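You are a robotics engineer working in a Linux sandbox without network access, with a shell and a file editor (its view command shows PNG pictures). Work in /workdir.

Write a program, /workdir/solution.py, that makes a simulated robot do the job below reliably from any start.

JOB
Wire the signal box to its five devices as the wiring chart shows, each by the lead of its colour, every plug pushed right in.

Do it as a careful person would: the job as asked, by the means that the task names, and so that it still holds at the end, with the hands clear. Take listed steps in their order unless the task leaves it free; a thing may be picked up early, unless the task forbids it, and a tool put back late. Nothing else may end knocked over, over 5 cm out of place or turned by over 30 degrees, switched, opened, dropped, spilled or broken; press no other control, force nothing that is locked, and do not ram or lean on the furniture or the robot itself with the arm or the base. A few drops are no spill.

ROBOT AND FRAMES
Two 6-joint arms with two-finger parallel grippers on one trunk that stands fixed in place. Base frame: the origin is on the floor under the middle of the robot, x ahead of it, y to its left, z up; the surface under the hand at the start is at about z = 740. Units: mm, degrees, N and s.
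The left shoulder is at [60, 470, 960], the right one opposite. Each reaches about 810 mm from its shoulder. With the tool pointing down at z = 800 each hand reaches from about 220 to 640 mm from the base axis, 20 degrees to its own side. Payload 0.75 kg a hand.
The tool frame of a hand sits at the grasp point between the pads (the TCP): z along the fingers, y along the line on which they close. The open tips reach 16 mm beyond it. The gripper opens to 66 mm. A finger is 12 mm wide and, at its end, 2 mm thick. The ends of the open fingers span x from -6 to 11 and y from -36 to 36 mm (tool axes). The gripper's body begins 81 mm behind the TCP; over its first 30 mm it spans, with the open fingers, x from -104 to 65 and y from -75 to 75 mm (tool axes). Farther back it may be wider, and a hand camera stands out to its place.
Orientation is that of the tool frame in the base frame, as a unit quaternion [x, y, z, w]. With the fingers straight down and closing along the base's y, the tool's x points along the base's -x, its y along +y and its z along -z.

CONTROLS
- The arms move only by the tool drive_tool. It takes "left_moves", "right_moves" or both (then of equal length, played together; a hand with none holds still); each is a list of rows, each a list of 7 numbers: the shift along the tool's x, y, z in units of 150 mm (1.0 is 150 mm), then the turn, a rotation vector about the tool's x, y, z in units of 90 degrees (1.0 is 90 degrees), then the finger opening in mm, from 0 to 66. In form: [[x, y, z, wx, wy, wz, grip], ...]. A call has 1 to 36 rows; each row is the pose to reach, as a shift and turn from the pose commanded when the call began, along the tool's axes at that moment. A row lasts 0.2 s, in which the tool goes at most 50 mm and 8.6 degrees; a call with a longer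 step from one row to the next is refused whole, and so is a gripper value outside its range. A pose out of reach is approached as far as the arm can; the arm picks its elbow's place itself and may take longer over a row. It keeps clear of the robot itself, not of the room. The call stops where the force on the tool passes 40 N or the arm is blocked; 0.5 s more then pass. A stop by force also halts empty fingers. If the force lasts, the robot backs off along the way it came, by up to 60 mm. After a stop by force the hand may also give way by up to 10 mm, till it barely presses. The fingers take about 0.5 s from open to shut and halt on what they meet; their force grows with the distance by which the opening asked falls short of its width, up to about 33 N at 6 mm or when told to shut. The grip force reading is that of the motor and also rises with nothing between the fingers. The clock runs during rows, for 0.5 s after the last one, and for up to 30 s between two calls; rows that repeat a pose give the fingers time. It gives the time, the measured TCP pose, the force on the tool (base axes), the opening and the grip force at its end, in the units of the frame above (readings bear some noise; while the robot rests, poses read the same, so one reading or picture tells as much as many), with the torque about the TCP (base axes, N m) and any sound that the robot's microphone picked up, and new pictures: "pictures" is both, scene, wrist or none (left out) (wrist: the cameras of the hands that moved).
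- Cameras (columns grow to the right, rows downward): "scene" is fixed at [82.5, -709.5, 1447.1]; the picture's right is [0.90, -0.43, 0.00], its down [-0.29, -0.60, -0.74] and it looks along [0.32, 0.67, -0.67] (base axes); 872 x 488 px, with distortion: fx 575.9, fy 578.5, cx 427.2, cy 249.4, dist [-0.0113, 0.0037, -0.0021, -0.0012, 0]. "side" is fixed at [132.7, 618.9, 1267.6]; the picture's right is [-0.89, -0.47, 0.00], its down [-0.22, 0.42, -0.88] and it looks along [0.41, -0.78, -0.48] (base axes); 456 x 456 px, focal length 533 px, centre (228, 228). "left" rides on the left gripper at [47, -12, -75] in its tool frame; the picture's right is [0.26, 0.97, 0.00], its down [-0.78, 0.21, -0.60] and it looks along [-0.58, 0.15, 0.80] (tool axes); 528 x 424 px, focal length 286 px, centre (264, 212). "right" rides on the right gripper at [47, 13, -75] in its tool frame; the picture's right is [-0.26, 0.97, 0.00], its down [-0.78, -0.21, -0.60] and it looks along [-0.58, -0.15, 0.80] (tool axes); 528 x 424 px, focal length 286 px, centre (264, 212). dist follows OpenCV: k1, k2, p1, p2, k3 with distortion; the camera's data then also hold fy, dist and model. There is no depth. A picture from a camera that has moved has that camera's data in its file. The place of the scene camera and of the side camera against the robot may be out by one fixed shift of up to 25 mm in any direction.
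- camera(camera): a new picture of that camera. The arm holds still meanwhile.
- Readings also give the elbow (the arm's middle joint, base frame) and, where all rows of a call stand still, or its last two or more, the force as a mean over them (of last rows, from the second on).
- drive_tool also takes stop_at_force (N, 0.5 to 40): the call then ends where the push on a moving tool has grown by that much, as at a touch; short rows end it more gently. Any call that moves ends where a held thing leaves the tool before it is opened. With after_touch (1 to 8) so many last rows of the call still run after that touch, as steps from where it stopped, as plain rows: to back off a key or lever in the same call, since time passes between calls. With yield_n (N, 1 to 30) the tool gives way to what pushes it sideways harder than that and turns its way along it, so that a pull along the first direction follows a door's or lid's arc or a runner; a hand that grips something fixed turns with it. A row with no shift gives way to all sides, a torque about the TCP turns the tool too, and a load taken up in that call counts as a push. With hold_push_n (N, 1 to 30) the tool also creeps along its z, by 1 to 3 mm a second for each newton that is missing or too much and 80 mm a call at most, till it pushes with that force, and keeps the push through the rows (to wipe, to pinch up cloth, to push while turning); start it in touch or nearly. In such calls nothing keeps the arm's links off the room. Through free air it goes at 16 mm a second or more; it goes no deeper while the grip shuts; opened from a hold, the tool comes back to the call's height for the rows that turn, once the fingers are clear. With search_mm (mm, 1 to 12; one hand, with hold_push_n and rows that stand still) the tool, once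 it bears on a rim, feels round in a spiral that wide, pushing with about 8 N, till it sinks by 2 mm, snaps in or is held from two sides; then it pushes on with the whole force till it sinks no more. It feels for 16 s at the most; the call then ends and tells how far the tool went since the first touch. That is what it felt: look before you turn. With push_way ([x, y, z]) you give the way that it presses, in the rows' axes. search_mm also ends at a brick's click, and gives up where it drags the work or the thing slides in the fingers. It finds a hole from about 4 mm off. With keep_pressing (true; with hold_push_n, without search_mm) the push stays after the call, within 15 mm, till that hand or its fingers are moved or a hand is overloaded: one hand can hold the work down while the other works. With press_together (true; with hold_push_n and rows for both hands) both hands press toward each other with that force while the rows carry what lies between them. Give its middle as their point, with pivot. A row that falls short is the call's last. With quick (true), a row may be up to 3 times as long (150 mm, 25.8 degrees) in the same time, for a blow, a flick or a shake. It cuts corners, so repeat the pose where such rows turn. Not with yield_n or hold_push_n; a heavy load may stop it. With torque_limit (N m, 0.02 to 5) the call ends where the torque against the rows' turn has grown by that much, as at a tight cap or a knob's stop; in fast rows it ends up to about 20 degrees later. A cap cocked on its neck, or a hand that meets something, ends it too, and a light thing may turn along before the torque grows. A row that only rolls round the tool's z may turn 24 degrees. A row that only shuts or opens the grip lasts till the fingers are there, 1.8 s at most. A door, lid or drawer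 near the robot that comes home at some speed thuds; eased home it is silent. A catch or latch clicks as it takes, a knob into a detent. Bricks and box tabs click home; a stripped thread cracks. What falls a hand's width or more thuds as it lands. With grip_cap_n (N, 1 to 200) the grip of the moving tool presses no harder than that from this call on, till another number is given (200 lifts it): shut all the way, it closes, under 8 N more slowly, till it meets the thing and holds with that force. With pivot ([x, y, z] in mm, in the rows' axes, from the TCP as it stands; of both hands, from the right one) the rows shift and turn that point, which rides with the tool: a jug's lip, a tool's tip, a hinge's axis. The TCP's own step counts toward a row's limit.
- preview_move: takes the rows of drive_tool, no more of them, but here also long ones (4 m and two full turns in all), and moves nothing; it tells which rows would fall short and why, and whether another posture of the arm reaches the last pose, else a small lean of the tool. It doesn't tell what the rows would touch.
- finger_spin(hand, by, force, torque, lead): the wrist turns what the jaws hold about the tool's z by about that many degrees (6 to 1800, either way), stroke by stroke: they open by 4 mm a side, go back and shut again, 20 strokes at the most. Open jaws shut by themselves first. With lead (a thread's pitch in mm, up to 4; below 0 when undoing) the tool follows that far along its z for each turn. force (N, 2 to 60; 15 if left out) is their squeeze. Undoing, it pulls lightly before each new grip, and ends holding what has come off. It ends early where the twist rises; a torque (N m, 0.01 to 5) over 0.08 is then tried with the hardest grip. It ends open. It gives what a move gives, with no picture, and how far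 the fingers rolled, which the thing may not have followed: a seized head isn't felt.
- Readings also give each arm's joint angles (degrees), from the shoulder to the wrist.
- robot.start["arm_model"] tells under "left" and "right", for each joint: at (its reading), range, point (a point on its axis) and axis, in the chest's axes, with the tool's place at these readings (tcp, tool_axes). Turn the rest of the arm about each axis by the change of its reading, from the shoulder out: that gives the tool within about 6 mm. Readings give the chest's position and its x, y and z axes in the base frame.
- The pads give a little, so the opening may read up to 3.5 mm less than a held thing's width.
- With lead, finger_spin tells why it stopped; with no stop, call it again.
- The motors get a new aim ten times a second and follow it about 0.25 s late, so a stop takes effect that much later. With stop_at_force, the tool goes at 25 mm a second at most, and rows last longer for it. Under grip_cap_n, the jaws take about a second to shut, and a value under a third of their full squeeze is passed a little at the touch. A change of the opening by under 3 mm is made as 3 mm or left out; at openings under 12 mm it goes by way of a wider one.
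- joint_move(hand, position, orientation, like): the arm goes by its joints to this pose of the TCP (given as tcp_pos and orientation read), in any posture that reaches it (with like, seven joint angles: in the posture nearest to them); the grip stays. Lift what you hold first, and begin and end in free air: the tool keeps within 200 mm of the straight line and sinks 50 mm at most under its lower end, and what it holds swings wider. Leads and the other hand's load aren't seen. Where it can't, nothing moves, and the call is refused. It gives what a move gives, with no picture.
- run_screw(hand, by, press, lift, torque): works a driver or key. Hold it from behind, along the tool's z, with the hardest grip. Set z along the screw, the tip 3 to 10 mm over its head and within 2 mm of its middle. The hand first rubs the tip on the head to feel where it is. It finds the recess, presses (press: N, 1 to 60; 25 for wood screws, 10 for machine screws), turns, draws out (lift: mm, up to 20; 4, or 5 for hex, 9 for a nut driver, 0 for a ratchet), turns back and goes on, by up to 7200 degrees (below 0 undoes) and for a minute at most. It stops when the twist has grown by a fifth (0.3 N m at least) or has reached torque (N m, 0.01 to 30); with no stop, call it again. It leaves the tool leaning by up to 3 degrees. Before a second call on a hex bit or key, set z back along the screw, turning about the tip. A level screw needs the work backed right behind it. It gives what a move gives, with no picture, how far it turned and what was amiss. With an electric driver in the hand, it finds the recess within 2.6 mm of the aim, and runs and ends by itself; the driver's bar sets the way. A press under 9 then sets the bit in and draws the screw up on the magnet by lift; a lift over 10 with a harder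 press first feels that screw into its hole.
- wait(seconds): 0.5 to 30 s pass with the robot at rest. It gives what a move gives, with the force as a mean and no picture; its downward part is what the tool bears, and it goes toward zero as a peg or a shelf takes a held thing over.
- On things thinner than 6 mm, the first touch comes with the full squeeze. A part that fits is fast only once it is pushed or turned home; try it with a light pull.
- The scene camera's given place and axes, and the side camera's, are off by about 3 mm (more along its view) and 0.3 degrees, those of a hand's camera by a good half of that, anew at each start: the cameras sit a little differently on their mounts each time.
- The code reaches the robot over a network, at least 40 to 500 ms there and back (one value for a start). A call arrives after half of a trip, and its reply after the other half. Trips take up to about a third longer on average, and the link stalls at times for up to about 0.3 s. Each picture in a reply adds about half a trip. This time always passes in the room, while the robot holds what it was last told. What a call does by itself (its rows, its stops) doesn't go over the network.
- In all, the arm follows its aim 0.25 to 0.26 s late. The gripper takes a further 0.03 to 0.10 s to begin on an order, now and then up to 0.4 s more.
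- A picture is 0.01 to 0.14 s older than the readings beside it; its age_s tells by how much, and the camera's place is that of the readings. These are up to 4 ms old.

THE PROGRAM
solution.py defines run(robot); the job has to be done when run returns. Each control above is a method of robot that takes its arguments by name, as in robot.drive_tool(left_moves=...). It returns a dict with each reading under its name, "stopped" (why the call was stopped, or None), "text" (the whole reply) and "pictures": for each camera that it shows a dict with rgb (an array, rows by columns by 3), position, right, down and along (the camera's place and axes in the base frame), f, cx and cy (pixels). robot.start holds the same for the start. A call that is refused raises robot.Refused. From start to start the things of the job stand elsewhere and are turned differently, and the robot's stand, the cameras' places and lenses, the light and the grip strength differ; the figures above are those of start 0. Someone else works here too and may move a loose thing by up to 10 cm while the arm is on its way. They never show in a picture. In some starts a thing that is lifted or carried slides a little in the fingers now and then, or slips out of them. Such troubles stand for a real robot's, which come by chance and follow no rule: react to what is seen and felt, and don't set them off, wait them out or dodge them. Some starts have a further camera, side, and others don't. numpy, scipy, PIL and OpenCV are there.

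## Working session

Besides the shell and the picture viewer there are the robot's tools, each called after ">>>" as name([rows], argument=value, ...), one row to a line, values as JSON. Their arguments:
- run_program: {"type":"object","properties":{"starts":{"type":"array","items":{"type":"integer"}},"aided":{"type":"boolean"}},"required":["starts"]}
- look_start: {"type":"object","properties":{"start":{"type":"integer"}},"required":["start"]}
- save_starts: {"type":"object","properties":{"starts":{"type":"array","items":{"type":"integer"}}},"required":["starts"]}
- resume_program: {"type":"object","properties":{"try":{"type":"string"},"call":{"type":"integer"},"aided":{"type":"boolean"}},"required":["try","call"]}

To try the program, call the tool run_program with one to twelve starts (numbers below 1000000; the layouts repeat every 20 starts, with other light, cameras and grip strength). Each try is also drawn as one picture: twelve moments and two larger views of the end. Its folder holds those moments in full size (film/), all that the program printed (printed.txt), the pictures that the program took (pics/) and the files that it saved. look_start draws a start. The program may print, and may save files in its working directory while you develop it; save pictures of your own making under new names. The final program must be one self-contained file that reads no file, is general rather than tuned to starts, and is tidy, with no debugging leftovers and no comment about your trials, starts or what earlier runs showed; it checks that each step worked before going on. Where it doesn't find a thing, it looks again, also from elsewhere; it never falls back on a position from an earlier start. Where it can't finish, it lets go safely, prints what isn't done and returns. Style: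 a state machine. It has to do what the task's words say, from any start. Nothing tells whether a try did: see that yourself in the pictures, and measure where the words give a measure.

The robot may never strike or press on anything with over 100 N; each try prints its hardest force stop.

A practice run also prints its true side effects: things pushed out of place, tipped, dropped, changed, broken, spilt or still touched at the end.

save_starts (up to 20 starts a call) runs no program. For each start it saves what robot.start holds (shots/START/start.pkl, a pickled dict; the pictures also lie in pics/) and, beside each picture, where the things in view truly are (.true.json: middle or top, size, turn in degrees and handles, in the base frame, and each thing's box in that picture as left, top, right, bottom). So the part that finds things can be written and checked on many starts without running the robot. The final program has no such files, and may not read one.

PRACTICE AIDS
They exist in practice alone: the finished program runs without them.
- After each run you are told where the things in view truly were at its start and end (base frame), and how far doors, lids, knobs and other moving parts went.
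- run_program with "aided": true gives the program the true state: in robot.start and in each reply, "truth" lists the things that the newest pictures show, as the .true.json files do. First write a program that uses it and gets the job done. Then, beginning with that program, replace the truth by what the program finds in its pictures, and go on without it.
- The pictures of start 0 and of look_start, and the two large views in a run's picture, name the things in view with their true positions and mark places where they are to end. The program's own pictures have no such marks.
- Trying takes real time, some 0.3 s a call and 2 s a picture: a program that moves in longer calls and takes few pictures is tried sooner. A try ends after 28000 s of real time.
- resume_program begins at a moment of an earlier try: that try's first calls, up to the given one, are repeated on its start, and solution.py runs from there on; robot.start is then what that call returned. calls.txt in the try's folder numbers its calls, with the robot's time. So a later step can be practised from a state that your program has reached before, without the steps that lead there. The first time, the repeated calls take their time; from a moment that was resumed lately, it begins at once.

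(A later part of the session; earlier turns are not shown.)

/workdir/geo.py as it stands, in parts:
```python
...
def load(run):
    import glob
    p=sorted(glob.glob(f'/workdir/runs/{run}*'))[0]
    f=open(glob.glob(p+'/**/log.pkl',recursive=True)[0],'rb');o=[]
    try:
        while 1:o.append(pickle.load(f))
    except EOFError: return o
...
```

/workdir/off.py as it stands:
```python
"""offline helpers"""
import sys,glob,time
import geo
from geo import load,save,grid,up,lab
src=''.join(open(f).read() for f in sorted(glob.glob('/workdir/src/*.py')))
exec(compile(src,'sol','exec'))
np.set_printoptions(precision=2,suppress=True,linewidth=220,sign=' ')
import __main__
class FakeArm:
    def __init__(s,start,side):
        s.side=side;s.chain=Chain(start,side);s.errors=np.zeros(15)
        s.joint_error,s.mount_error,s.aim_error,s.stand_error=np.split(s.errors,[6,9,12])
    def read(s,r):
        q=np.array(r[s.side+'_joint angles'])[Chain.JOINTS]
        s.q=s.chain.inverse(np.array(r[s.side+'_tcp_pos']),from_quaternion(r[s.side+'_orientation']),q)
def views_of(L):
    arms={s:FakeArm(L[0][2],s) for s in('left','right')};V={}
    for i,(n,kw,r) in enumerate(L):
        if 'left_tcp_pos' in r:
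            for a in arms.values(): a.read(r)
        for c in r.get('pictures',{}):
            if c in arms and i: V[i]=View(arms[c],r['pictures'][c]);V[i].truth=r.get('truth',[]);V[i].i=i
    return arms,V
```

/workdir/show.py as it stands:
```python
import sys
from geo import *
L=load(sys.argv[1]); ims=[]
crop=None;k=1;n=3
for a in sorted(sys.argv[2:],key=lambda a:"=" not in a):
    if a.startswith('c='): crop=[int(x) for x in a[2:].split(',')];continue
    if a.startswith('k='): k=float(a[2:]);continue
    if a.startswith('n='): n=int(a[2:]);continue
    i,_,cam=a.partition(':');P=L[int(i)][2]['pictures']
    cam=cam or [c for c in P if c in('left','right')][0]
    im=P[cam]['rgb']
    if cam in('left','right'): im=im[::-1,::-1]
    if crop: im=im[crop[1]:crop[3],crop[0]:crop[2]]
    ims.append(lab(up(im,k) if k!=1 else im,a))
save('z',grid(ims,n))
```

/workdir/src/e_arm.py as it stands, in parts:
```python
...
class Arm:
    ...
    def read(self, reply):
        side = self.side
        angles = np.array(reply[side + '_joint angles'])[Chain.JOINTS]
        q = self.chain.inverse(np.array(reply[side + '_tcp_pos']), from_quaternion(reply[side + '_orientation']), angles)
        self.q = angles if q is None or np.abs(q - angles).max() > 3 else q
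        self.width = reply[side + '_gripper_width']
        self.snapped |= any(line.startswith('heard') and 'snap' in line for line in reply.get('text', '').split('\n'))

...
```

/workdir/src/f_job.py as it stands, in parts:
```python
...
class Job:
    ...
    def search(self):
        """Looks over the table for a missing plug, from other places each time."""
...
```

```bash
cd /workdir && cat runs/015_start18/states.txt | cut -c1-160 | grep -v " carry \| lay_down  " | awk '$1>=150 || /gap/' | head -170
```

```text
      gap AIR 0.3
      gap LAMP -0.8
202 r feel     84c  0.7s > aim  tip [ 0.4  3.9 -1.9] F [-5.   6.1 -4.4] snap False
205 r aim       3c  0.3s > put_aside  hole [-0.1  0.1] held [-10.2   0.6  14.8] [-0.1 -7.  -1.3]
215 r let_go    4c  0.6s > choose  
215 r choose    0c  0.1s > approach  red->STOP [ 414 -425] -48 own 0.95 pinch [ 0  0  0  0]
216 r approach  1c  0.3s > plan  red->STOP [ 414 -425] -49 own 0.97 pinch [ 0  0  0  0]
216 r plan      0c  0.0s > grasp  tilt 20 where -9.5 roll 0.0
228 r aim       2c  0.2s > feel  hole [-0.  -0.1] held [-11.4  -0.1  13.2] [-0.  -0.7 -1.5]
234 r feel      6c  0.0s > push  tip [ 6.   0.2 -0.8] F [-15.2  -2.2   1. ] snap False
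236 r push      2c  0.0s > release  tip [10.8  0.  -0.4] F [-20.   -2.5   0.4] snap True
      gap STOP -0.0
240 r release   4c  0.4s > choose  
240 r choose    0c  0.1s > approach  red->4 [ 443 -194] 4 own 0.97 pinch [  0  42   0  71]
241 r approach  1c  0.7s > plan  red->4 [ 437 -193] 26 own 0.98 pinch [  8  81   0  43]
241 r plan      0c  0.0s > grasp  tilt 20 where 7.5 spot [ 440. -290.] -8
258 r let_go    4c  0.4s > choose  
258 r choose    0c  0.1s > approach  orange->5 [ 459 -108] 62 own 0.99 pinch [ 0  0  0  0]
259 r approach  1c  0.6s > plan  orange->5 [ 458 -112] 61 own 0.99 pinch [ 0  0  0  0]
259 r plan      0c  0.0s > grasp  tilt 20 where -9.5 roll 0.0
271 r aim       2c  0.3s > feel  hole [ 0.1 -0.1] held [-12.2   0.2  13.1] [-0.  -1.2  0.9]
276 r feel      5c  0.0s > push  tip [ 4.2  0.7  0.8] F [-12.5  -3.7   2.7] snap False
278 r push      2c  0.0s > release  tip [ 10.1   0.3   0.9] F [-16.9  -3.3  -1. ] snap True
      gap 5 0.5
282 r release   4c  0.6s > choose  
282 r choose    0c  0.1s > approach  yellow->3 [464 -23] -19 own 0.89 pinch [ 0  0  0  0]
283 r approach  1c  0.5s > plan  yellow->3 [464 -23] -18 own 0.99 pinch [ 0  0  0  0]
283 r plan      0c  0.0s > grasp  tilt 20 where -9.5 roll 0.0
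295 r aim       2c  0.3s > feel  hole [-0.2 -0.2] held [-8.2  0.5 16.4] [-0.  -0.  -0.1]
301 r feel      6c  0.0s > push  tip [ 5.4  0.4  0.6] F [-12.1  -1.6   1.2] snap False
303 r push      2c  0.0s > release  tip [ 9.4  0.3  0.9] F [-16.4  -2.3  -2.8] snap True
      gap 3 1.0
307 r release   4c  0.5s > choose  
307 r choose    0c  0.0s > approach  green->1 [ 489   93] 23 own 0.72 pinch [ 0  0  0  0]
309 l approach  2c  0.6s > plan  green->1 [ 491   94] 30 own 0.96 pinch [ 0  0  0  0]
309 l plan      0c  0.0s > grasp  tilt 20 where -9.5 roll -20.0
321 l aim       2c  0.2s > feel  hole [-0.1 -0. ] held [-11.3   0.9  14.6] [-0.  -1.3  0.5]
333 l feel     12c  0.1s > push  tip [ 6.2  0.4  0.6] F [-18.8  11.3  -0.1] snap False
339 l push      6c  0.0s > release  tip [ 10.7   1.    1.9] F [-18.9  -4.    3.8] snap False
      gap 1 -1.0
343 l release   4c  0.6s > choose  
343 l choose    0c  0.0s > approach  green->CHUCK [ 454  154] 35 own 0.95 pinch [ 0  0  0  0]
344 l approach  1c  0.3s > choose  
344 l choose    0c  0.0s > approach  green->CHUCK [ 429  128] 46 own 0.77 pinch [ 0  0  0  0]
345 l approach  1c  0.3s > plan  green->CHUCK [ 429  128] 47 own 0.96 pinch [ 0  0  0  0]
345 l plan      0c  0.0s > grasp  tilt 20 where -9.5 roll -0.0
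357 l aim       2c  0.3s > feel  hole [ 0.3  0.2] held [-12.6   1.5  17.4] [ 0.  -1.7  1.3]
363 l feel      6c  0.0s > push  tip [ 7.2  0.7 -0.4] F [-12.9   4.6  -1.5] snap False
368 l push      5c  0.0s > release  tip [13.4  0.8 -0.2] F [-27.2   4.   -1.7] snap True
      gap CHUCK -2.1
372 l release   4c  0.4s > choose  
372 l choose    0c  0.0s > approach  yellow->DOOR [ 511    3] 32 own 0.87 pinch [ 0  0  0  0]
374 r approach  2c  0.3s > plan  yellow->DOOR [ 511    3] 31 own 0.99 pinch [  0   0   0  20]
374 r plan      0c  5.0s > grasp  tilt 24 where 7.5 spot [370. -90.] -34
391 r let_go    4c  0.6s > choose  
391 r choose    0c  0.0s > approach  yellow->DOOR [386 -99] -30 own 1.00 pinch [ 13   0   4   0]
393 l approach  2c  0.6s > plan  yellow->DOOR [385 -97] -32 own 1.00 pinch [ 17  13   8  67]
393 l plan      0c  0.0s > grasp  tilt 20 where -31.0 spot [400. -20.] -5
411 l let_go    4c  0.3s > choose  
411 l choose    0c  0.0s > approach  yellow->DOOR [380 -40] -25 own 0.98 pinch [   6  116    0   54]
412 l approach  1c  0.4s > plan  yellow->DOOR [380 -41] -23 own 0.97 pinch [   2   93    0  107]
412 l plan      0c  0.0s > grasp  tilt 20 where -9.5 roll -0.0
424 l aim       2c  0.3s > feel  hole [ 0.1  0.1] held [-13.1   1.2  18.4] [-0.  -2.  -4.9]
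429 l feel      5c  0.0s > push  tip [ 6.7  2.6  1.3] F [-7.6  3.8  1.1] snap False
435 l push      6c  0.0s > release  tip [ 11.2   0.1   3.6] F [-33.9   2.1   7.4] snap False
      gap DOOR None
439 l release   4c  0.3s > choose  
439 l choose    0c  0.0s > approach  blue->2 [ 516 -248] 5 own 0.70 CROSSED pinch [ 30  92  52  75]
441 r approach  2c  0.4s > plan  blue->2 [ 514 -245] 6 own 0.98 pinch [ 0  0  0  0]
441 r plan      0c  0.0s > grasp  tilt 20 where -45.0 spot [ 430. -180.] 34
460 r let_go    4c  0.4s > choose  
460 r choose    0c  0.0s > approach  blue->2 [ 431 -178] 41 own 0.98 pinch [ 0  0  0  0]
461 r approach  1c  0.6s > plan  blue->2 [ 431 -178] 41 own 0.99 pinch [ 0  0  0  0]
461 r plan      0c  0.0s > grasp  tilt 20 where -9.5 roll 0.0
473 r aim       2c  0.3s > feel  hole [-0.  -0.1] held [-12.8   0.8  13.8] [-0.  -0.4  0.5]
479 r feel      6c  0.1s > push  tip [ 5.7  0.9  0.3] F [-16.   -5.9   0.5] snap False
481 r push      2c  0.0s > release  tip [ 10.6   0.8   0.4] F [-17.   -5.   -1.1] snap True
      gap 2 -0.6
485 r release   4c  0.3s > choose  
485 r choose    0c  0.0s > approach  red->4 [ 433 -286] 37 own 0.62 pinch [ 1  0  0  0]
486 r approach  1c  0.3s > choose  
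486 r choose    0c  0.0s > approach  red->4 [ 450 -238] 39 own 0.95 pinch [ 0  0  0  3]
487 r approach  1c  0.4s > plan  red->4 [ 449 -238] 40 own 0.97 pinch [ 0  0  0  0]
487 r plan      0c  0.0s > grasp  tilt 20 where -9.5 roll 0.0
499 r aim       2c  0.3s > feel  hole [-0.  0.] held [-11.1   0.3  13.2] [ 0.  -1.4  0.8]
510 r feel     11c  0.1s > push  tip [ 4.8  0.3 -0.2] F [-11.3  -5.    0.4] snap False
512 r push      2c  0.0s > release  tip [ 10.6   0.5   0. ] F [-16.7  -3.   -2.4] snap True
      gap 4 -0.5
516 r release   4c  0.4s > choose  
516 r choose    0c  0.0s > approach  yellow->DOOR [388 -11] 4 own 0.66 CROSSED pinch [   5  104    6   80]
518 l approach  2c  0.4s > choose  
518 l choose    0c  0.0s > peer  yellow->DOOR [ 468  106] -143 own 0.46 UNSURE pinch [  8   5  48   7]
520 l peer      2c  0.7s > choose  
520 l choose    0c  0.0s > search  DOOR
525 l search    5c  1.0s > choose  
525 l choose    0c  0.0s > approach  yellow->DOOR [ 485  112] -13 own 0.95 pinch [ 42   2   1   6]
526 l approach  1c  0.3s > plan  yellow->DOOR [ 485  112] -17 own 0.96 pinch [ 37   5   1  20]
526 l plan      0c  0.0s > grasp  tilt 20 where -45.0 spot [ 450.  160.] -1
544 l let_go    4c  0.3s > choose  
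544 l choose    0c  0.0s > approach  yellow->DOOR [ 453  135] 6 own 0.93 pinch [ 38   0   1   4]
545 l approach  1c  0.4s > plan  yellow->DOOR [ 451  135] -0 own 0.97 pinch [ 39   9   1  26]
545 l plan      0c  0.0s > grasp  tilt 20 where -9.5 roll -0.0
553 l grasp     8c  0.0s > let_go  w 20.0
557 l let_go    4c  0.3s > choose  
557 l choose    0c  0.0s > approach  yellow->DOOR [ 451  133] 1 own 0.96 pinch [ 41   3   1  11]
558 l approach  1c  0.3s > plan  yellow->DOOR [ 451  133] 1 own 0.95 pinch [ 40   3   1  16]
558 l plan      0c  0.0s > grasp  tilt 20 where -9.5 roll -0.0
566 l grasp     8c  0.0s > let_go  w 20.0
570 l let_go    4c  0.3s > choose  
570 l choose    0c  0.0s > approach  yellow->DOOR [ 452  133] -0 own 0.96 pinch [ 41   4   1  13]
571 l approach  1c  0.2s > plan  yellow->DOOR [ 453  133] -1 own 0.96 pinch [ 39   3   0  18]
571 l plan      0c  0.0s > grasp  tilt 20 where -9.5 roll -0.0
579 l grasp     8c  0.0s > let_go  w 20.0
583 l let_go    4c  0.3s > choose  
583 l choose    0c  0.0s > approach  yellow->DOOR [ 452  131] -1 own 0.96 pinch [ 40   4   0  23]
584 l approach  1c  0.4s > plan  yellow->DOOR [ 453  132] -1 own 0.95 pinch [ 41   2   1  25]
584 l plan      0c  0.0s > grasp  tilt 20 where -9.5 roll -0.0
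592 l grasp     8c  0.0s > let_go  w 19.8
596 l let_go    4c  0.3s > choose  
596 l choose    0c  0.0s > approach  yellow->DOOR [ 453  132] -1 own 0.96 pinch [ 39   3   1  18]
597 l approach  1c  0.3s > plan  yellow->DOOR [ 454  132] -1 own 0.95 pinch [ 41   2   1  32]
597 l plan      0c  0.0s > grasp  tilt 20 where -9.5 roll -0.0
605 l grasp     8c  0.0s > let_go  w 19.8
609 l let_go    4c  0.3s > choose  
609 l choose    0c  0.0s > approach  yellow->DOOR [ 454  130] 0 own 0.96 pinch [ 40   1   1   8]
610 l approach  1c  0.3s > plan  yellow->DOOR [ 455  130] -1 own 0.95 pinch [ 38   3   1  16]
610 l plan      0c  0.0s > grasp  tilt 20 where -9.5 roll -0.0
618 l grasp     8c  0.0s > let_go  w 20.0
622 l let_go    4c  0.3s > choose  
622 l choose    0c  0.0s > peer  yellow->DOOR [ 454  130] -1 own 0.96 UNSURE pinch [ 42   3   1  15]
624 l peer      2c  0.6s > choose  
624 l choose    0c  0.0s > search  DOOR
625 l search    1c  0.3s > choose  
625 l choose    0c  0.0s > approach  yellow->DOOR [ 452  129] -21 own 0.96 pinch [ 40  40   7  28]
626 l approach  1c  0.2s > plan  yellow->DOOR [ 456  129] 4 own 0.95 pinch [ 35   0   0   3]
626 l plan      0c  0.0s > grasp  tilt 20 where -9.5 roll -0.0
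634 l grasp     8c  0.0s > let_go  w 20.6
638 l let_go    4c  0.4s > choose  
638 l choose    0c  0.0s > approach  yellow->DOOR [ 454  127] -4 own 0.96 pinch [ 39  11   1  14]
639 l approach  1c  0.3s > plan  yellow->DOOR [ 455  126] -3 own 0.96 pinch [ 38   4   0  11]
639 l plan      0c  0.0s > grasp  tilt 20 where -9.5 roll -0.0
647 l grasp     8c  0.0s > let_go  w 20.0
651 l let_go    4c  0.3s > choose  
651 l choose    0c  0.0s > approach  yellow->DOOR [ 456  125] -5 own 0.96 pinch [ 40   5   1  22]
652 l approach  1c  0.3s > plan  yellow->DOOR [ 457  125] -5 own 0.95 pinch [ 41   3   1  27]
652 l plan      0c  0.0s > grasp  tilt 20 where -9.5 roll -0.0
660 l grasp     8c  0.1s > let_go  w 20.2
664 l let_go    4c  0.3s > choose  
664 l choose    0c  0.0s > inspect  
      gap CHUCK -1.1
      gap 1 -0.6
      gap 2 -0.5
      gap 3 1.1
669 r inspect   5c  1.4s > regrasp  
676 r regrasp   7c  0.0s > push  w 14.8
682 r push      6c  0.0s > release  tip [10.7 -0.3  0.8] F [-31.   -2.7  -7.4] snap False
      gap 3 -1.1
686 r release   4c  0.3s > choose  
686 r choose    0c  0.0s > inspect  
      gap STOP -0.3
      gap LAMP -0.8
      gap AIR 0.6
      gap 5 0.3
      gap 4 -0.2
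      gap 3 -0.9
      gap 2 -0.6
      gap 1 -1.0
      gap CHUCK -1.0
696 l inspect  10c  2.9s > None  
END ['1', '2', '3', '4', '5', 'AIR', 'CHUCK', 'LAMP', 'STOP']
```

```bash
cd /workdir && python show.py 015_start18 412 424 439 526 545 597 n=3; cp v/z.png v/y.png; python show.py 014_start6 303 334 351 435 488 527 n=3
```

```text
(no output)
```

View /workdir/v/y.png

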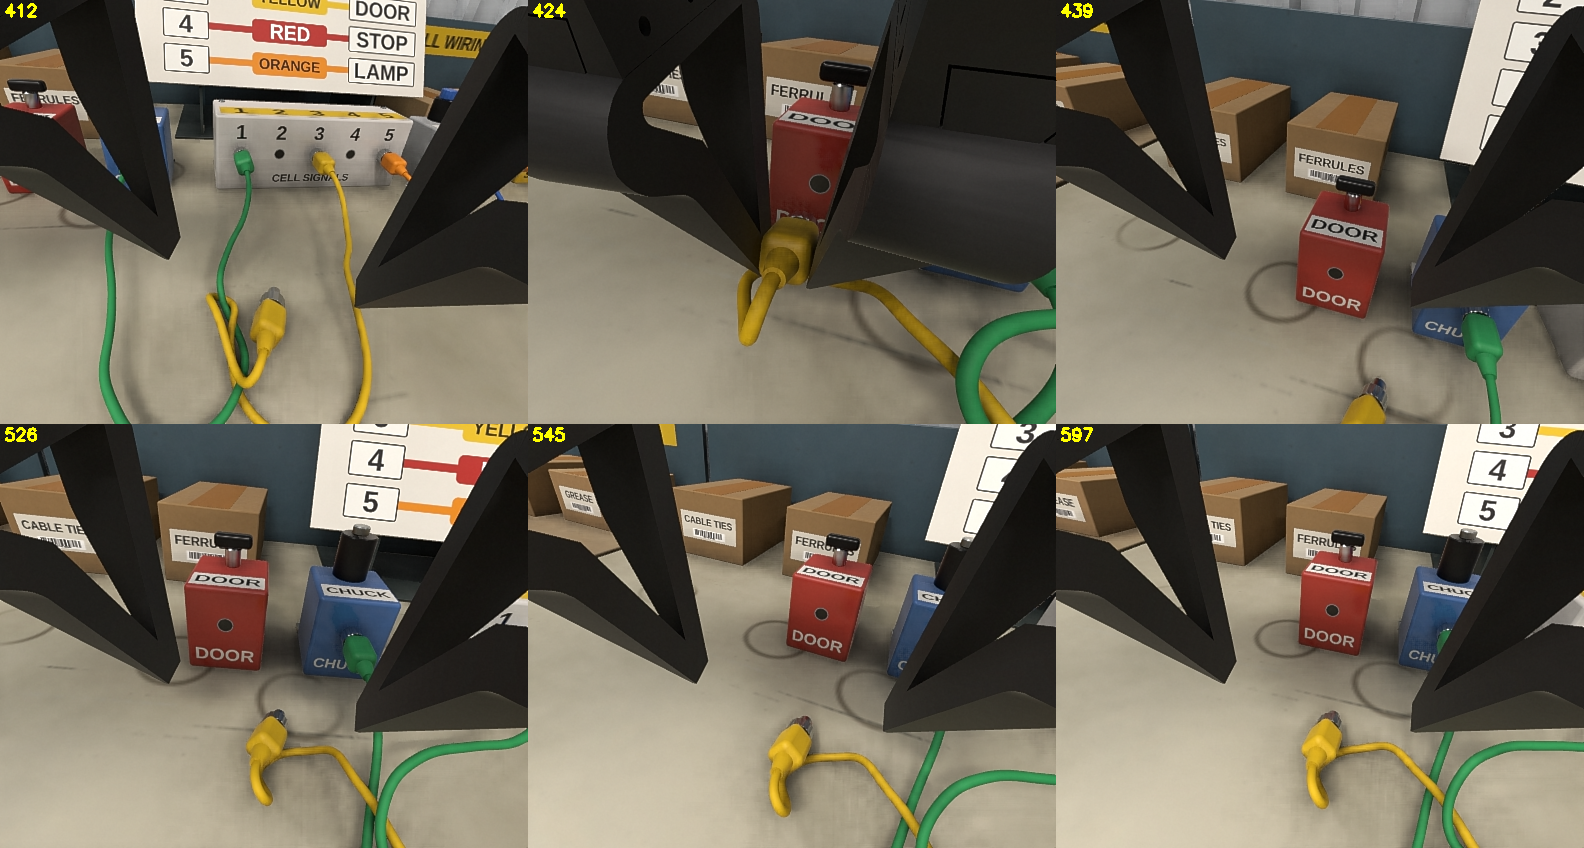

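View /workdir/v/z.png

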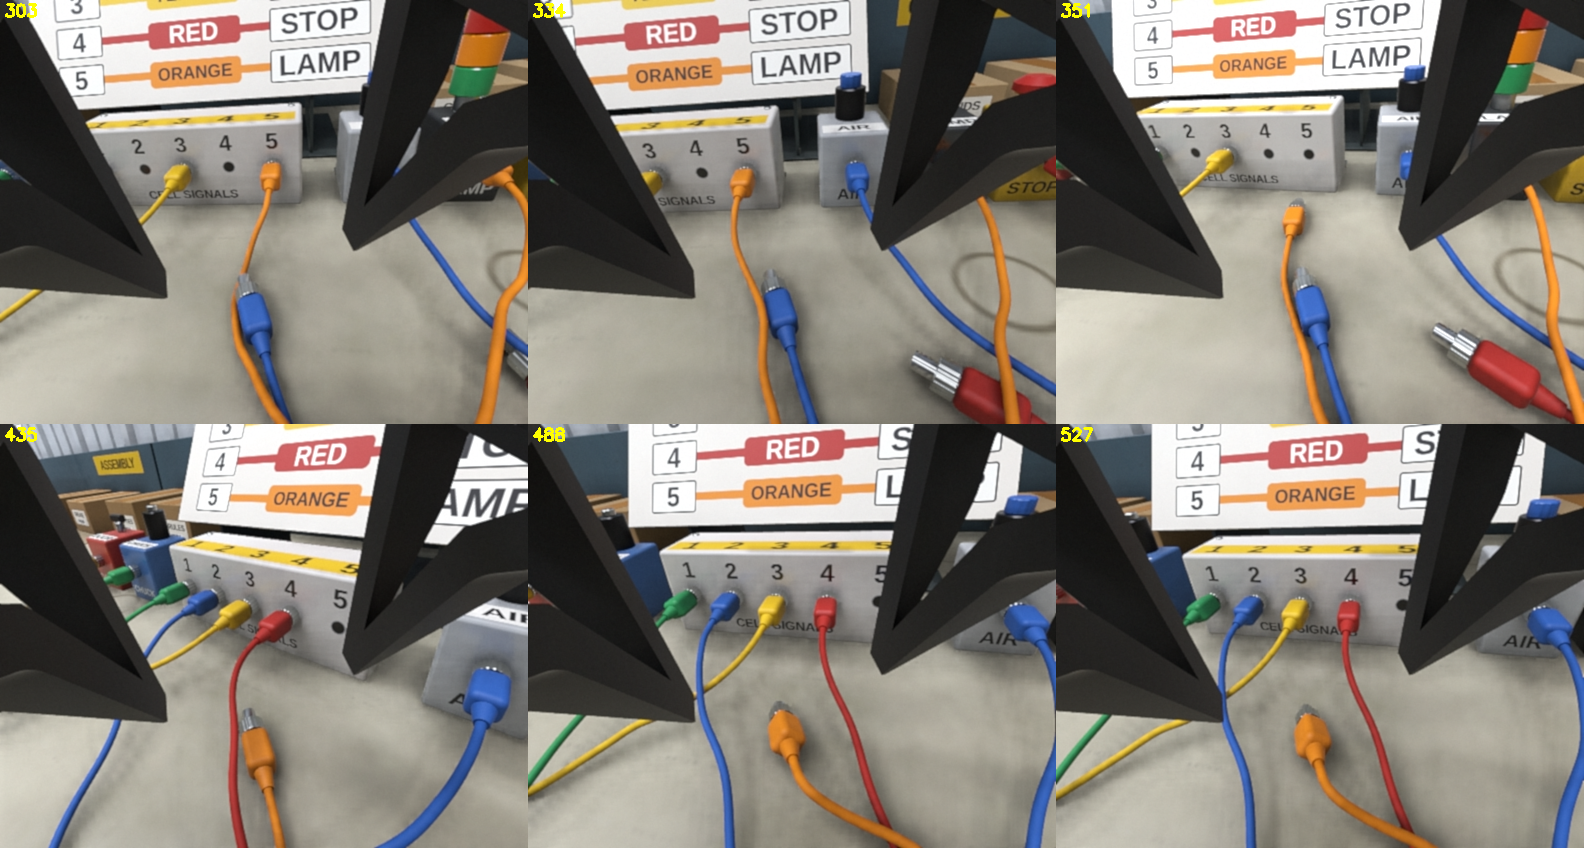

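```bash
cd /workdir && cat > jump.py <<'E'
"""plugs that move a lot between two replies while no hand holds anything"""
import sys
from geo import *
for run in sys.argv[1:]:
    L=load(run);last={};li={}
    for i,(n,kw,r) in enumerate(L):
        o={}
        for x in r.get('truth',[]):
            if x['name'].endswith('plug'): o.setdefault(x['name'][:-5],[]).append(x['centre'])
        w=min(r['left_gripper_width'],r['right_gripper_width'])
        w0=min(L[i-1][2]['left_gripper_width'],L[i-1][2]['right_gripper_width']) if i else 66
        for c,P in o.items():
            P=np.array(P)
            if len(P)==2:
                if c in last and li[c]==i-1:
                    d=np.linalg.norm(P-last[c],axis=1)
                    if d.max()>25 and w>22 and w0>22: print(run,i,c,last[c].astype(int).tolist(),'->',P.astype(int).tolist(),'tcp',np.int32(r['left_tcp_pos']),np.int32(r['right_tcp_pos']))
                last[c]=P;li[c]=i
E
python jump.py $(ls runs | grep "^01[345]_" | sed 's/$/\//' | tr -d /) 2>&1 | cut -c1-220; grep -n "def load" -A3 geo.py; grep -A12 TROUBLE runs/015_start15/states.txt runs/015_start17/states.txt | cut -c6-180
```

```text
013_start14 257 red [[461, -397, 748], [533, -440, 782]] -> [[487, -381, 748], [533, -440, 782]] tcp [ 332  328 1009] [ 423 -391  815]
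013_start4 266 red [[458, -396, 748], [533, -440, 782]] -> [[479, -380, 748], [533, -440, 782]] tcp [ 322  330 1005] [ 418 -387  819]
013_start5 306 blue [[528, -78, 776], [533, -290, 782]] -> [[516, -61, 749], [533, -290, 782]] tcp [ 331  328 1012] [488 -74 820]
013_start8 250 green [[533, -40, 781], [359, 116, 750]] -> [[533, -40, 781], [363, 122, 794]] tcp [362 110 813] [ 328 -419 1011]
013_start8 251 green [[533, -40, 781], [363, 122, 794]] -> [[533, -40, 781], [369, 125, 750]] tcp [369 113 870] [ 328 -419 1011]
013_start8 429 blue [[450, -259, 748], [533, -289, 782]] -> [[463, -237, 748], [533, -289, 782]] tcp [ 328  333 1002] [ 435 -261  815]
014_start11 26 orange [[454, -94, 748], [370, -126, 748]] -> [[454, -94, 748], [403, -154, 748]] tcp [ 325  333 1008] [ 322 -118  816]
014_start2 213 orange [[532, -200, 781], [414, -95, 749]] -> [[532, -200, 781], [389, -79, 749]] tcp [ 330  333 1008] [ 364 -140  819]
015_start15 381 yellow [[415, 259, 748], [533, -120, 782]] -> [[420, 228, 748], [533, -120, 782]] tcp [397 238 817] [ 327 -415 1002]
015_start16 73 red [[440, -393, 748], [533, -440, 782]] -> [[456, -373, 748], [533, -440, 782]] tcp [ 321  328 1003] [ 411 -397  820]
015_start17 308 yellow [[411, -156, 754], [435, 101, 748]] -> [[411, -156, 754], [407, 113, 748]] tcp [ 323  332 1006] [371  64 811]
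015_start18 410 yellow [[399, -21, 751], [532, -120, 782]] -> [[379, -39, 751], [532, -120, 782]] tcp [350 -24 819] [ 330 -418 1012]
015_start18 438 yellow [[524, 151, 789], [532, -120, 782]] -> [[481, 115, 753], [532, -120, 782]] tcp [504 146 843] [ 329 -418 1014]
22:def load(run):
23-    import glob
24-    p=sorted(glob.glob(f'/workdir/runs/{run}*'))[0]
25-    f=open(glob.glob(p+'/**/log.pkl',recursive=True)[0],'rb');o=[]
015_start15/states.txt:207 carry TROUBLE Trouble('the right arm was stopped in row 6 (right hand): the held thing left the tool; the commanded pose is now the measured one')
015_start15/states.txt-208 r recover   1c  0.0s > let_go  
015_start15/states.txt-212 r let_go    4c  0.7s > choose  
015_start15/states.txt-212 r choose    0c  0.0s > approach  orange->LAMP [427 -46] 46 own 0.99 pinch [ 0  0  0  0]
015_start15/states.txt-213 r approach  1c  0.6s > plan  orange->LAMP [427 -47] 46 own 0.99 pinch [ 0  0  0  0]
015_start15/states.txt-213 r plan      0c  0.0s > grasp  tilt 20 where -9.5 roll 0.0
015_start15/states.txt-222 r grasp     9c  0.1s > carry  w 15.0
015_start15/states.txt-223 r carry     1c  0.0s > aim  
015_start15/states.txt-225 r aim       2c  0.3s > feel  hole [ 0.  0.] held [-9.1  0.1 14.5] [-0.  -0.4 -2.5]
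015_start15/states.txt-267 r feel     42c  0.4s > aim  tip [-1.3  0.9 -3.7] F [-10.5  -0.2  -5.8] snap False
015_start15/states.txt-270 r aim       3c  0.3s > feel  hole [ 0.1 -0.2] held [-8.2  0.5 16.1] [-0.  -2.  -0.8]
015_start15/states.txt-330 r feel     60c  0.5s > push  tip [ 4.4 -0.3  4.6] F [-24.9  -1.5   5.3] snap False
015_start15/states.txt-332 r push      2c  0.0s > release  tip [ 11.2   0.1   7. ] F [-25.2  -2.5   2.8] snap True

015_start17/states.txt:213 carry TROUBLE Trouble('the left arm was stopped in row 6 (left hand): the held thing left the tool; the commanded pose is now the measured one')
015_start17/states.txt-214 l recover   1c  0.0s > let_go  
015_start17/states.txt-218 l let_go    4c  0.3s > choose  
015_start17/states.txt-218 l choose    0c  0.0s > approach  red->STOP [ 461 -451] -61 own 0.71 pinch [ 0  0  0  0]
015_start17/states.txt-220 r approach  2c  0.3s > plan  red->STOP [ 461 -451] -61 own 0.97 pinch [ 0  0  0  0]
015_start17/states.txt-220 r plan      0c  0.0s > grasp  tilt 20 where -9.5 roll 0.0
015_start17/states.txt-229 r grasp     9c  0.1s > carry  w 15.0
015_start17/states.txt-230 r carry     1c  0.0s > aim  
015_start17/states.txt-232 r aim       2c  0.3s > feel  hole [ 0.2 -0.1] held [-10.6  -0.4  13.4] [ 0.  -0.8 -2.6]
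015_start17/states.txt-274 r feel     42c  0.4s > aim  tip [ 1.3 -0.7  0.5] F [  0.1   1.6 -11.3] snap False
015_start17/states.txt-277 r aim       3c  0.4s > feel  hole [ 0.1 -0. ] held [-11.2  -0.5  13.3] [-0.  -3.3 -0.6]
015_start17/states.txt-283 r feel      6c  0.0s > push  tip [ 6.6 -0.1  0.7] F [-19.2   0.6   1. ] snap False
015_start17/states.txt-285 r push      2c  0.0s > release  tip [11.7 -0.3  0.4] F [-25.5   0.8   0.9] snap True
```

```bash
cd /workdir && grep -v "carry \|lay_down " runs/013_start8/states.txt | grep -B8 -A8 regrasp | cut -c1-150 | head -120; tail -5 runs/015_start12/states.txt; ls runs/015_start12
```

```text
185 r approach  2c  0.6s > choose  
185 r choose    0c  0.0s > approach  green->1 [ 405  114] 31 own 0.96 pinch [  0  34   5  27]
186 r approach  1c  0.7s > plan  green->1 [ 405  113] 31 own 0.96 pinch [  0  33   2  24]
186 r plan      0c  0.0s > grasp  tilt 30 where -9.5 roll 0.0
198 r aim       2c  0.3s > feel  hole [-0.4  0.6] held [-6.6  0.5 19.7] [-0.  -1.5 -0.4]
204 r feel      6c  0.1s > push  tip [ 4.8 -0.2  2.3] F [-11.8  -2.8  -7.6] snap False
210 r push      6c  0.0s > release  tip [ 7.7 -0.1  2.7] F [-25.1  -1.1  -5.7] snap False
      gap 1 5.5
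214 r release   4c  0.4s > regrasp  
221 r regrasp   7c  0.0s > push  w 14.9
226 r push      5c  0.0s > release  tip [10.3 -1.   0.8] F [-33.7 -11.    2. ] snap True
      gap 1 -0.2
230 r release   4c  0.4s > choose  
230 r choose    0c  0.0s > approach  green->CHUCK [ 381  177] 81 own 0.92 pinch [ 0  0  0  0]
232 l approach  2c  0.2s > choose  
232 l choose    0c  0.0s > search  CHUCK
233 l search    1c  0.4s > choose  
233 l choose    0c  0.0s > approach  green->CHUCK [ 460   49] 103 own 0.95 pinch [ 0  0  0  0]
--
251 l let_go    4c  0.2s > choose  
251 l choose    0c  0.0s > approach  green->CHUCK [ 367  125] 89 own 0.95 pinch [ 0  0  0  0]
252 l approach  1c  0.3s > plan  green->CHUCK [ 367  126] 88 own 0.93 pinch [ 0  0  0  0]
252 l plan      0c  0.0s > grasp  tilt 20 where -9.5 roll -0.0
264 l aim       2c  0.3s > feel  hole [-0.2 -0. ] held [-8.7  1.1 13.4] [-0.  -0.5 -0.4]
270 l feel      6c  0.0s > push  tip [ 4.2  0.5 -0.3] F [-22.9  12.7   4.5] snap False
276 l push      6c  0.0s > release  tip [ 5.4  0.2  1.5] F [-3.2  2.3  2.9] snap False
      gap CHUCK 34.7
280 l release   4c  0.4s > regrasp  
286 l regrasp   6c  0.0s > release  w 0.0
      gap CHUCK 36.3
290 l release   4c  0.3s > regrasp  
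296 l regrasp   6c  0.0s > release  w 0.0
      gap CHUCK 36.0
300 l release   4c  0.4s > regrasp  
306 l regrasp   6c  0.0s > release  w 0.0
      gap CHUCK 36.0
310 l release   4c  0.3s > regrasp  
316 l regrasp   6c  0.0s > release  w 0.0
      gap CHUCK 35.7
320 l release   4c  0.4s > regrasp  
326 l regrasp   6c  0.0s > release  w 0.0
      gap CHUCK 36.0
330 l release   4c  0.5s > regrasp  
336 l regrasp   6c  0.0s > release  w 0.0
      gap CHUCK 36.2
340 l release   4c  0.4s > choose  
340 l choose    0c  0.0s > approach  blue->2 [ 428 -244] 35 own 0.99 pinch [ 0  0  0  0]
342 r approach  2c  0.3s > choose  
342 r choose    0c  0.0s > approach  red->STOP [ 477 -419] -48 own 0.95 pinch [ 0  0  0  0]
343 r approach  1c  0.3s > plan  red->STOP [ 482 -417] -48 own 0.97 pinch [ 0  0  0  0]
343 r plan      0c  0.0s > grasp  tilt 20 where -9.5 roll 0.0
355 r aim       2c  0.2s > feel  hole [ 0.1 -0.1] held [-11.   0.  14.] [-0.  -0.4 -2.2]
--
367 r release   4c  0.3s > choose  
367 r choose    0c  0.0s > approach  green->CHUCK [ 517   66] 23 own 0.94 pinch [ 0  0  1  0]
369 l approach  2c  0.2s > plan  green->CHUCK [ 518   66] 19 own 0.93 pinch [ 0  0  2  0]
369 l plan      0c  0.0s > grasp  tilt 20 where -9.5 roll -0.0
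381 l aim       2c  0.2s > feel  hole [ 0.3  0.3] held [-10.    1.5  14.4] [-0.  -0.4 -1.7]
386 l feel      5c  0.0s > push  tip [ 7.   0.3  2. ] F [-13.4   7.8   1.1] snap False
392 l push      6c  0.0s > release  tip [10.1 -0.4  2.2] F [-38.9  10.3   2.4] snap False
      gap CHUCK 7.5
396 l release   4c  0.4s > regrasp  
403 l regrasp   7c  0.0s > push  w 14.9
407 l push      4c  0.0s > release  tip [ 9.7 -0.9  0.9] F [-24.1   4.2   0.1] snap True
      gap CHUCK -0.3
411 l release   4c  0.4s > choose  
411 l choose    0c  0.0s > approach  blue->2 [ 452 -213] 29 own 0.98 pinch [ 57  15  63   2]
413 r approach  2c  0.3s > plan  blue->2 [ 452 -212] 27 own 0.96 CROSSED pinch [ 61  88  33  86]
413 r plan      0c  0.0s > grasp  tilt 20 where 7.5 spot [ 450. -260.] 11
430 r let_go    4c  0.3s > choose  
430 r choose    0c  0.0s > approach  blue->2 [ 462 -236] 22 own 0.98 pinch [ 31  12   9   3]
312 r grasp     9c  0.1s > carry  w 15.0
313 r carry     1c  0.0s > aim  
315 r aim       2c  0.2s > feel  hole [ 0.  -0.2] held [-14.2   1.2  11.8] [-0.   0.5  0. ]
357 r feel     42c  0.4s > aim  tip [ 1.9 -0.2  3.1] F [-10.6  -0.4  -7.6] snap False
360 r aim       3c  0.3s > feel  hole [-0.4  0.2] held [-14.8   1.2  12.6] [ 0.   0.9  1.2]
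log.pkl
pics
printed.txt
solution.py
states.txt
```

```bash
cd /workdir && cat h4.py | head -50; cat > aims.py <<'E'
"""collect every aim: views, estimate, truth, outcome"""
import sys,re,pickle,glob,os
from geo import *
out=[]
for d in sorted(glob.glob('runs/01[3-9]_*')+glob.glob('runs/02*')):
    if not os.path.exists(d+'/trace.pkl'): continue
    run=d[5:]
    f=open(d+'/log.pkl','rb');L=[]
    try:
        while 1:L.append(pickle.load(f))
    except EOFError: pass
    T={t['n']:t for t in pickle.load(open(d+'/trace.pkl','rb'))}
    S=open(d+'/states.txt').read().split('\n');col=None;gi=None
    for k,l in enumerate(S):
        m=re.search(r'approach .*> plan  (\w+)->(\w+)',l)
        if m: col,sock=m.groups(); ai=int(l.split()[0])
        m=re.search(r'plan .*tilt (\S+) where (\S+) roll (\S+)',l)
        if m: tilt,roll=float(m.group(1)),float(m.group(3))
        m=re.match(r' *(\d+) (.) grasp .* w (\S+)',l)
        if m: gi=int(m.group(1));w=float(m.group(3))
        m=re.match(r' *(\d+) (.) aim ',l)
        if m:
            i=int(m.group(1));side={'l':'left','r':'right'}[m.group(2)]
            def tp(j):
                r=L[j][2];P=[x for x in r.get('truth',[]) if x['name']==col+' plug']
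                return min(P,key=lambda x:np.linalg.norm(np.array(x['centre'])-r[side+'_tcp_pos'])) if P else None
            keep=lambda j:{k:v for k,v in L[j][2].items() if k not in('truth','text')}
            out.append(dict(run=run,i=i,gi=gi,ai=ai,col=col,sock=sock,tilt=tilt,roll=roll,w=w,side=side,line=l,next=S[k+1:k+4],true=tp(i),true0=tp(ai),trueg=tp(gi),trueg0=tp(gi-1),r=keep(i),r0=keep(i-1),ra=keep(ai),t=T[i],start={k:v for k,v in L[0][2].items() if k not in('pictures','truth')}))
pickle.dump(out,open('aims.pkl','wb'));print(len(out))
E
python aims.py; python - <<'E'
import pickle,re
A=pickle.load(open('/workdir/aims.pkl','rb'))
print(A[0]['true'])
for a in A:
    t=a['true'];n=re.search(r'(\d+)c',a['next'][0]).group(1)
    bad=int(n)>12 or 'snap False' in a['next'][1] or 'put_aside' in a['line']
    if t and(bad or abs(t['tilt']-90)>2): print(a['run'][4:],a['i'],a['col'][0],a['sock'],'w',a['w'],'tilt table',a['true0'] and a['true0']['tilt'],'grip',a['trueg0'] and a['trueg0']['tilt'],'lift',a['trueg'] and a['trueg']['tilt'],'aim',t['tilt'],t['centre'],t['yaw'],a['line'].split('held')[1],'|',n,a['next'][0].split('tip')[-1][:18],a['next'][1][-5:])
E
```

```text
from off import *
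import pickle,re
ims=[]
for run in sys.argv[1:]:
    L=load(run);arms,V=views_of(L);T={t['n']:t for t in pickle.load(open('runs/%s/trace.pkl'%run,'rb'))}
    col=None
    for l in open('runs/%s/printed.txt'%run):
        m=re.search(r'> plan +(\w+)->',l)
        if m: col=m.group(1)
        m=re.match(r' *(\d+) . aim .*held \[(.*?)\] \[(.*?)\]',l)
        if not m: continue
        i=int(m.group(1));v=V[i];v.arm.errors[:]=T[i]['errors'];v.place();v.split_colours()
        mid=np.array(m.group(2).split(),float);tv=np.array(m.group(3).split(),float)
        held=Plug(col,mid,hand_axes(0,20).T@turn(tv));p=held.carried(v.hand,v.hand_axes)
        P=Patch(v,p,covered=0);print(run[4:],i,col,mid,tv,np.array(P.shares(p)))
196
{'name': 'orange plug', 'centre': [497.0, -204.0, 782.0], 'size': [16.0, 16.0, 45.0], 'yaw': -92.0, 'tilt': 91, 'foot_top_z': [774.0, 791.0]}
start0 72 g 1 w 15.0 tilt table 90 grip 91 lift 91 aim 92 [495.0, -36.0, 784.0] -91.0  [-12.2  -0.1  13.8] [ 0.  -0.8 -0.5] | 36  [ 5.9 -3.9 -0.2]   True
start0 154 g CHUCK w 15.0 tilt table 90 grip 90 lift 89 aim 91 [496.0, 60.0, 784.0] -91.0  [-12.8   0.4  18.1] [-0.  -0.6 -0.3] | 24  [ 5.1  0.6  0.5]   True
start0 347 o LAMP w 15.0 tilt table 86 grip 87 lift 87 aim 87 [494.0, -365.0, 780.0] -90.0  [-10.8  -0.3  15.7] [ 0.  -0.8  1. ] | 42  [ 0.2 -1.4 -0.4]   1.2]
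start0 392 o LAMP w 15.0 tilt table 86 grip 87 lift 87 aim 87 [495.0, -366.0, 779.0] -91.0  [-10.5  -0.1  14.2] [ 0.  -4.5  1.2] | 48  [ 4.1  0.9  3.8]  False
start0 482 r 4 w 15.0 tilt table 86 grip 87 lift 87 aim 87 [497.0, -161.0, 782.0] -91.0  [-11.3  -0.7  15.3] [ 0.  -0.2 -0.8] | 5  [ 4.   0.7  0.6]   True
start1 336 b 2 w 14.9 tilt table 86 grip 85 lift 85 aim 87 [495.0, -81.0, 785.0] -91.0  [-12.8   0.4  13.5] [ 0.  -0.4  0.8] | 5  [ 5.6  0.7  0.7]  False
start14 317 o LAMP w 14.8 tilt table 86 grip 86 lift 87 aim 87 [491.0, -366.0, 782.0] -90.0  [-10.6  -0.1  16.6] [-0.  -0.6  1. ] | 5  [ 4.5  0.   0. ]   True
start4 40 o 5 w 14.9 tilt table 90 grip 90 lift 93 aim 93 [496.0, -200.0, 781.0] -90.0  [-10.6   1.1  13.9] [-0.  -1.6  0. ] | 6  [ 5.5  0.5 -0.6]   True
start4 170 b 2 w 14.9 tilt table 90 grip 92 lift 92 aim 96 [496.0, -81.0, 783.0] -90.0  [-12.4  -0.3  11.4] [-0.  -1.  -0.7] | 17  [ 5.5 -0.3  0.4]   True
start4 209 b AIR w 14.9 tilt table 86 grip 87 lift 86 aim 86 [496.0, -289.0, 784.0] -91.0  [-11.1   0.1  15.2] [ 0.  -0.5  0.2] | 5  [ 4.6  0.5  1. ]   True
start5 91 r 4 w 14.7 tilt table 90 grip 90 lift 91 aim 90 [496.0, -160.0, 780.0] -90.0  [-10.9   0.9  12. ] [-0.  -0.3  0.1] | 42  [ 0.2  2.1  1.7]   0.8]
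start5 136 r 4 w 14.7 tilt table 90 grip 90 lift 91 aim 89 [494.0, -160.0, 780.0] -90.0  [-10.8   1.1  11.7] [ 0.  -0.9  0.8] | 23  [ 4.7  0.4 -0.1]   True
start5 282 o 5 w 15.0 tilt table 90 grip 76 lift 76 aim 76 [491.0, -201.0, 782.0] -90.0  [-9.9 -0.3 14.8] [ 0.   0.4 -0.2] | 5  [ 7.7 -0.6  1.9]  False
start5 411 y 3 w 15.0 tilt table 73 grip 77 lift 78 aim 77 [494.0, -121.0, 786.0] -91.0  [-13.   -0.9  12.5] [ 0.1 -4.7  2.8] | 5  [ 5.9 -3.1  0.7]  False
start5 469 y 3 w 15.0 tilt table 83 grip 82 lift 83 aim 82 [495.0, -120.0, 782.0] -91.0  [-10.5  -0.2  14.4] [ 0.  -0.4  0.1] | 17  [ 4.8 -0.2  1.8]  False
start5 530 b 2 w 15.0 tilt table 81 grip 81 lift 82 aim 82 [495.0, -81.0, 782.0] -90.0  [-11.4  -0.3  14.9] [-0.  -0.6  2.6] | 5  [ 5.5  0.2  1.7]  False
start8 73 o LAMP w 14.9 tilt table 90 grip 92 lift 92 aim 93 [498.0, -364.0, 784.0] -90.0  [-12.3   0.3  14.7] [ 0.  -1.2  0.6] | 6  [ 5.7  0.  -0.5]   True
start8 198 g 1 w 14.9 tilt table 90 grip 91 lift 90 aim 94 [497.0, -40.0, 785.0] -90.0  [-6.6  0.5 19.7] [-0.  -1.5 -0.4] | 6  [ 4.8 -0.2  2.3]  False
start8 264 g CHUCK w 15.2 tilt table 80 grip 79 lift 78 aim 78 [494.0, 60.0, 786.0] -90.0  [-8.7  1.1 13.4] [-0.  -0.5 -0.4] | 6  [ 4.2  0.5 -0.3]  False
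start8 381 g CHUCK w 15.2 tilt table 78 grip 79 lift 79 aim 79 [495.0, 61.0, 787.0] -90.0  [-10.    1.5  14.4] [-0.  -0.4 -1.7] | 5  [ 7.   0.3  2. ]  False
start11 123 r STOP w 14.8 tilt table 90 grip 90 lift 90 aim 89 [494.0, -439.0, 780.0] -90.0  [-10.    0.7  13.9] [-0.  -0.2 -0.2] | 24  [ 6.1 -0.4  0.3]   True
start11 335 b 2 w 14.8 tilt table 76 grip 77 lift 77 aim 77 [494.0, -80.0, 786.0] -89.0  [-12.1   0.9  12.3] [ 0.1 -1.8  7. ] | 5  [ 6.4 -1.6  0.8]  False
start11 381 b 2 w 14.8 tilt table 81 grip 82 lift 82 aim 83 [496.0, -80.0, 784.0] 6.0  [-11.6   0.3  14. ] [ 0.  -0.4  3. ] | 5  [ 5.6  1.   1.5]  False
start2 278 o LAMP w 15.0 tilt table 82 grip 82 lift 82 aim 81 [492.0, -364.0, 782.0] -89.0  [-9.5  0.5 13.2] [ 0.  -0.4  1.8] | 11  [ 4.1  1.   2.5]  False
start3 97 o LAMP w 14.8 tilt table 90 grip 99 lift 99 aim 98 [503.0, -362.0, 783.0] -89.0  [-15.   -0.1  16.1] [-0.  -6.  -0.5] | 5  [ 4.1 -0.1 -0.4]   True
start6 245 r STOP w 14.8 tilt table 90 grip 91 lift 92 aim 92 [495.0, -439.0, 784.0] -88.0  [-9.1  0.2 12.8] [ 0.   0.1  1.9] | 42  [ 1.1 -1.8 -2.8]   1.2]
start6 290 r STOP w 14.8 tilt table 90 grip 91 lift 92 aim 87 [494.0, -440.0, 778.0] -92.0  [-8.7  0.6 12.7] [-0.   0.8  1.2] | 6  [ 6.2  0.8  0.5]   True
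start6 365 b 2 w 14.8 tilt table 90 grip 85 lift 86 aim 86 [499.0, -81.0, 784.0] -91.0  [-17.1   0.4  16.9] [ 0.  -3.3  1.6] | 2 367 r put_aside  2 _go  
start6 593 o 5 w 14.8 tilt table 65 grip 68 lift 69 aim 68 [490.0, -199.0, 787.0] -87.0  [-14.6   0.3  14.6] [ 0.2 -2.5 12.8] | 5  [ 9.7 -2.5  3.6]  False
start7 116 b 2 w 15.0 tilt table 90 grip 90 lift 90 aim 95 [496.0, -82.0, 783.0] -90.0  [-11.4   0.1  14.5] [-0.  -1.4 -0.2] | 6  [ 6.5  1.  -1. ]   True
start13 242 b 2 w 14.8 tilt table 84 grip 86 lift 86 aim 86 [497.0, -81.0, 783.0] -90.0  [-12.3   0.6  13.1] [ 0.  -0.4  2.3] | 42  [ 1.2 -2.1  1.1]   1.9]
start13 287 b 2 w 14.8 tilt table 84 grip 86 lift 86 aim 86 [494.0, -82.0, 783.0] -92.0  [-12.1   0.5  12.4] [ 0.  -1.3  1.9] | 42  [ 5.9  1.   1.8]  False
start13 394 g 1 w 14.9 tilt table 90 grip 91 lift 91 aim 90 [497.0, -38.0, 782.0] 92.0  [-9.4  0.8 17. ] [-0.  -0.7  1.4] | 24  [ 6.2  0.3  0.3]   True
start15 41 b 2 w 15.2 tilt table 90 grip 90 lift 91 aim 90 [496.0, -80.0, 784.0] -89.0  [-9.5  0.3 14.4] [-0.  -0.6  2.2] | 41  [ 4.5  1.7 -0.6]   True
start15 225 o LAMP w 15.0 tilt table 90 grip 91 lift 91 aim 106 [495.0, -364.0, 781.0] -90.0  [-9.1  0.1 14.5] [-0.  -0.4 -2.5] | 42  [-1.3  0.9 -3.7]  -0.8]
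start15 270 o LAMP w 15.0 tilt table 90 grip 91 lift 91 aim 96 [498.0, -365.0, 775.0] -88.0  [-8.2  0.5 16.1] [-0.  -2.  -0.8] | 60  [ 4.4 -0.3  4.6]   True
start16 346 y 3 w 14.8 tilt table 84 grip 85 lift 85 aim 84 [495.0, -120.0, 783.0] -90.0  [-9.5  0.2 20.6] [-0.  -0.1  2.3] | 5  [ 4.3  0.7  1.4]  False
start17 112 r STOP w 15.0 tilt table 90 grip 90 lift 91 aim 90 [486.0, -441.0, 780.0] -91.0  [-1.2 -0.8 10.2] [-0.  -5.2 -0.3] | 2 114 r put_aside  2 _go  
start17 232 r STOP w 15.0 tilt table 90 grip 90 lift 90 aim 90 [493.0, -441.0, 779.0] -92.0  [-10.6  -0.4  13.4] [ 0.  -0.8 -2.6] | 42  [ 1.3 -0.7  0.5]  -0.6]
start18 73 r 4 w 14.8 tilt table 90 grip 90 lift 109 aim 109 [496.0, -159.0, 780.0] -90.0  [-8.7  1.2 11.9] [-0.   0.5 -1.7] | 42  [-1.3  3.3  1. ]  -1.5]
start18 118 r 4 w 14.8 tilt table 90 grip 90 lift 109 aim 109 [498.0, -162.0, 782.0] -88.0  [-9.6  0.8 13.9] [-0.1 -3.3 -1.5] | 84  [ 0.4  3.9 -1.9]  -1.3]
start18 205 r 4 w 14.8 tilt table 90 grip 90 lift 109 aim 104 [497.0, -159.0, 784.0] -88.0  [-10.2   0.6  14.8] [-0.1 -7.  -1.3] | 2 207 r put_aside  2 _go  
start18 321 g 1 w 14.8 tilt table 90 grip 91 lift 93 aim 93 [498.0, -39.0, 787.0] -90.0  [-11.3   0.9  14.6] [-0.  -1.3  0.5] | 12  [ 6.2  0.4  0.6]  False
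start18 424 y DOOR w 15.0 tilt table 73 grip 72 lift 72 aim 71 [494.0, 151.0, 785.0] -89.0  [-13.1   1.2  18.4] [-0.  -2.  -4.9] | 5  [ 6.7  2.6  1.3]  False
start19 25 o LAMP w 15.2 tilt table 90 grip 91 lift 91 aim 90 [494.0, -367.0, 779.0] -91.0  [-9.1 -0.8 17. ] [ 0.  -1.  -0.8] | 18  [ 5.3 -0.1 -0.2]   True
start19 62 g 1 w 15.2 tilt table 90 grip 90 lift 90 aim 90 [497.0, -42.0, 782.0] -89.0  [-12.6   0.5  15.8] [-0.  -0.8  0.2] | 12  [ 6.1  0.5  0.1]  False
start19 422 b 2 w 15.2 tilt table 86 grip 86 lift 87 aim 86 [497.0, -79.0, 783.0] -90.0  [-10.8   0.6  14.4] [-0.  -0.8  1.7] | 12  [ 5.3  1.   1.7]  False
```

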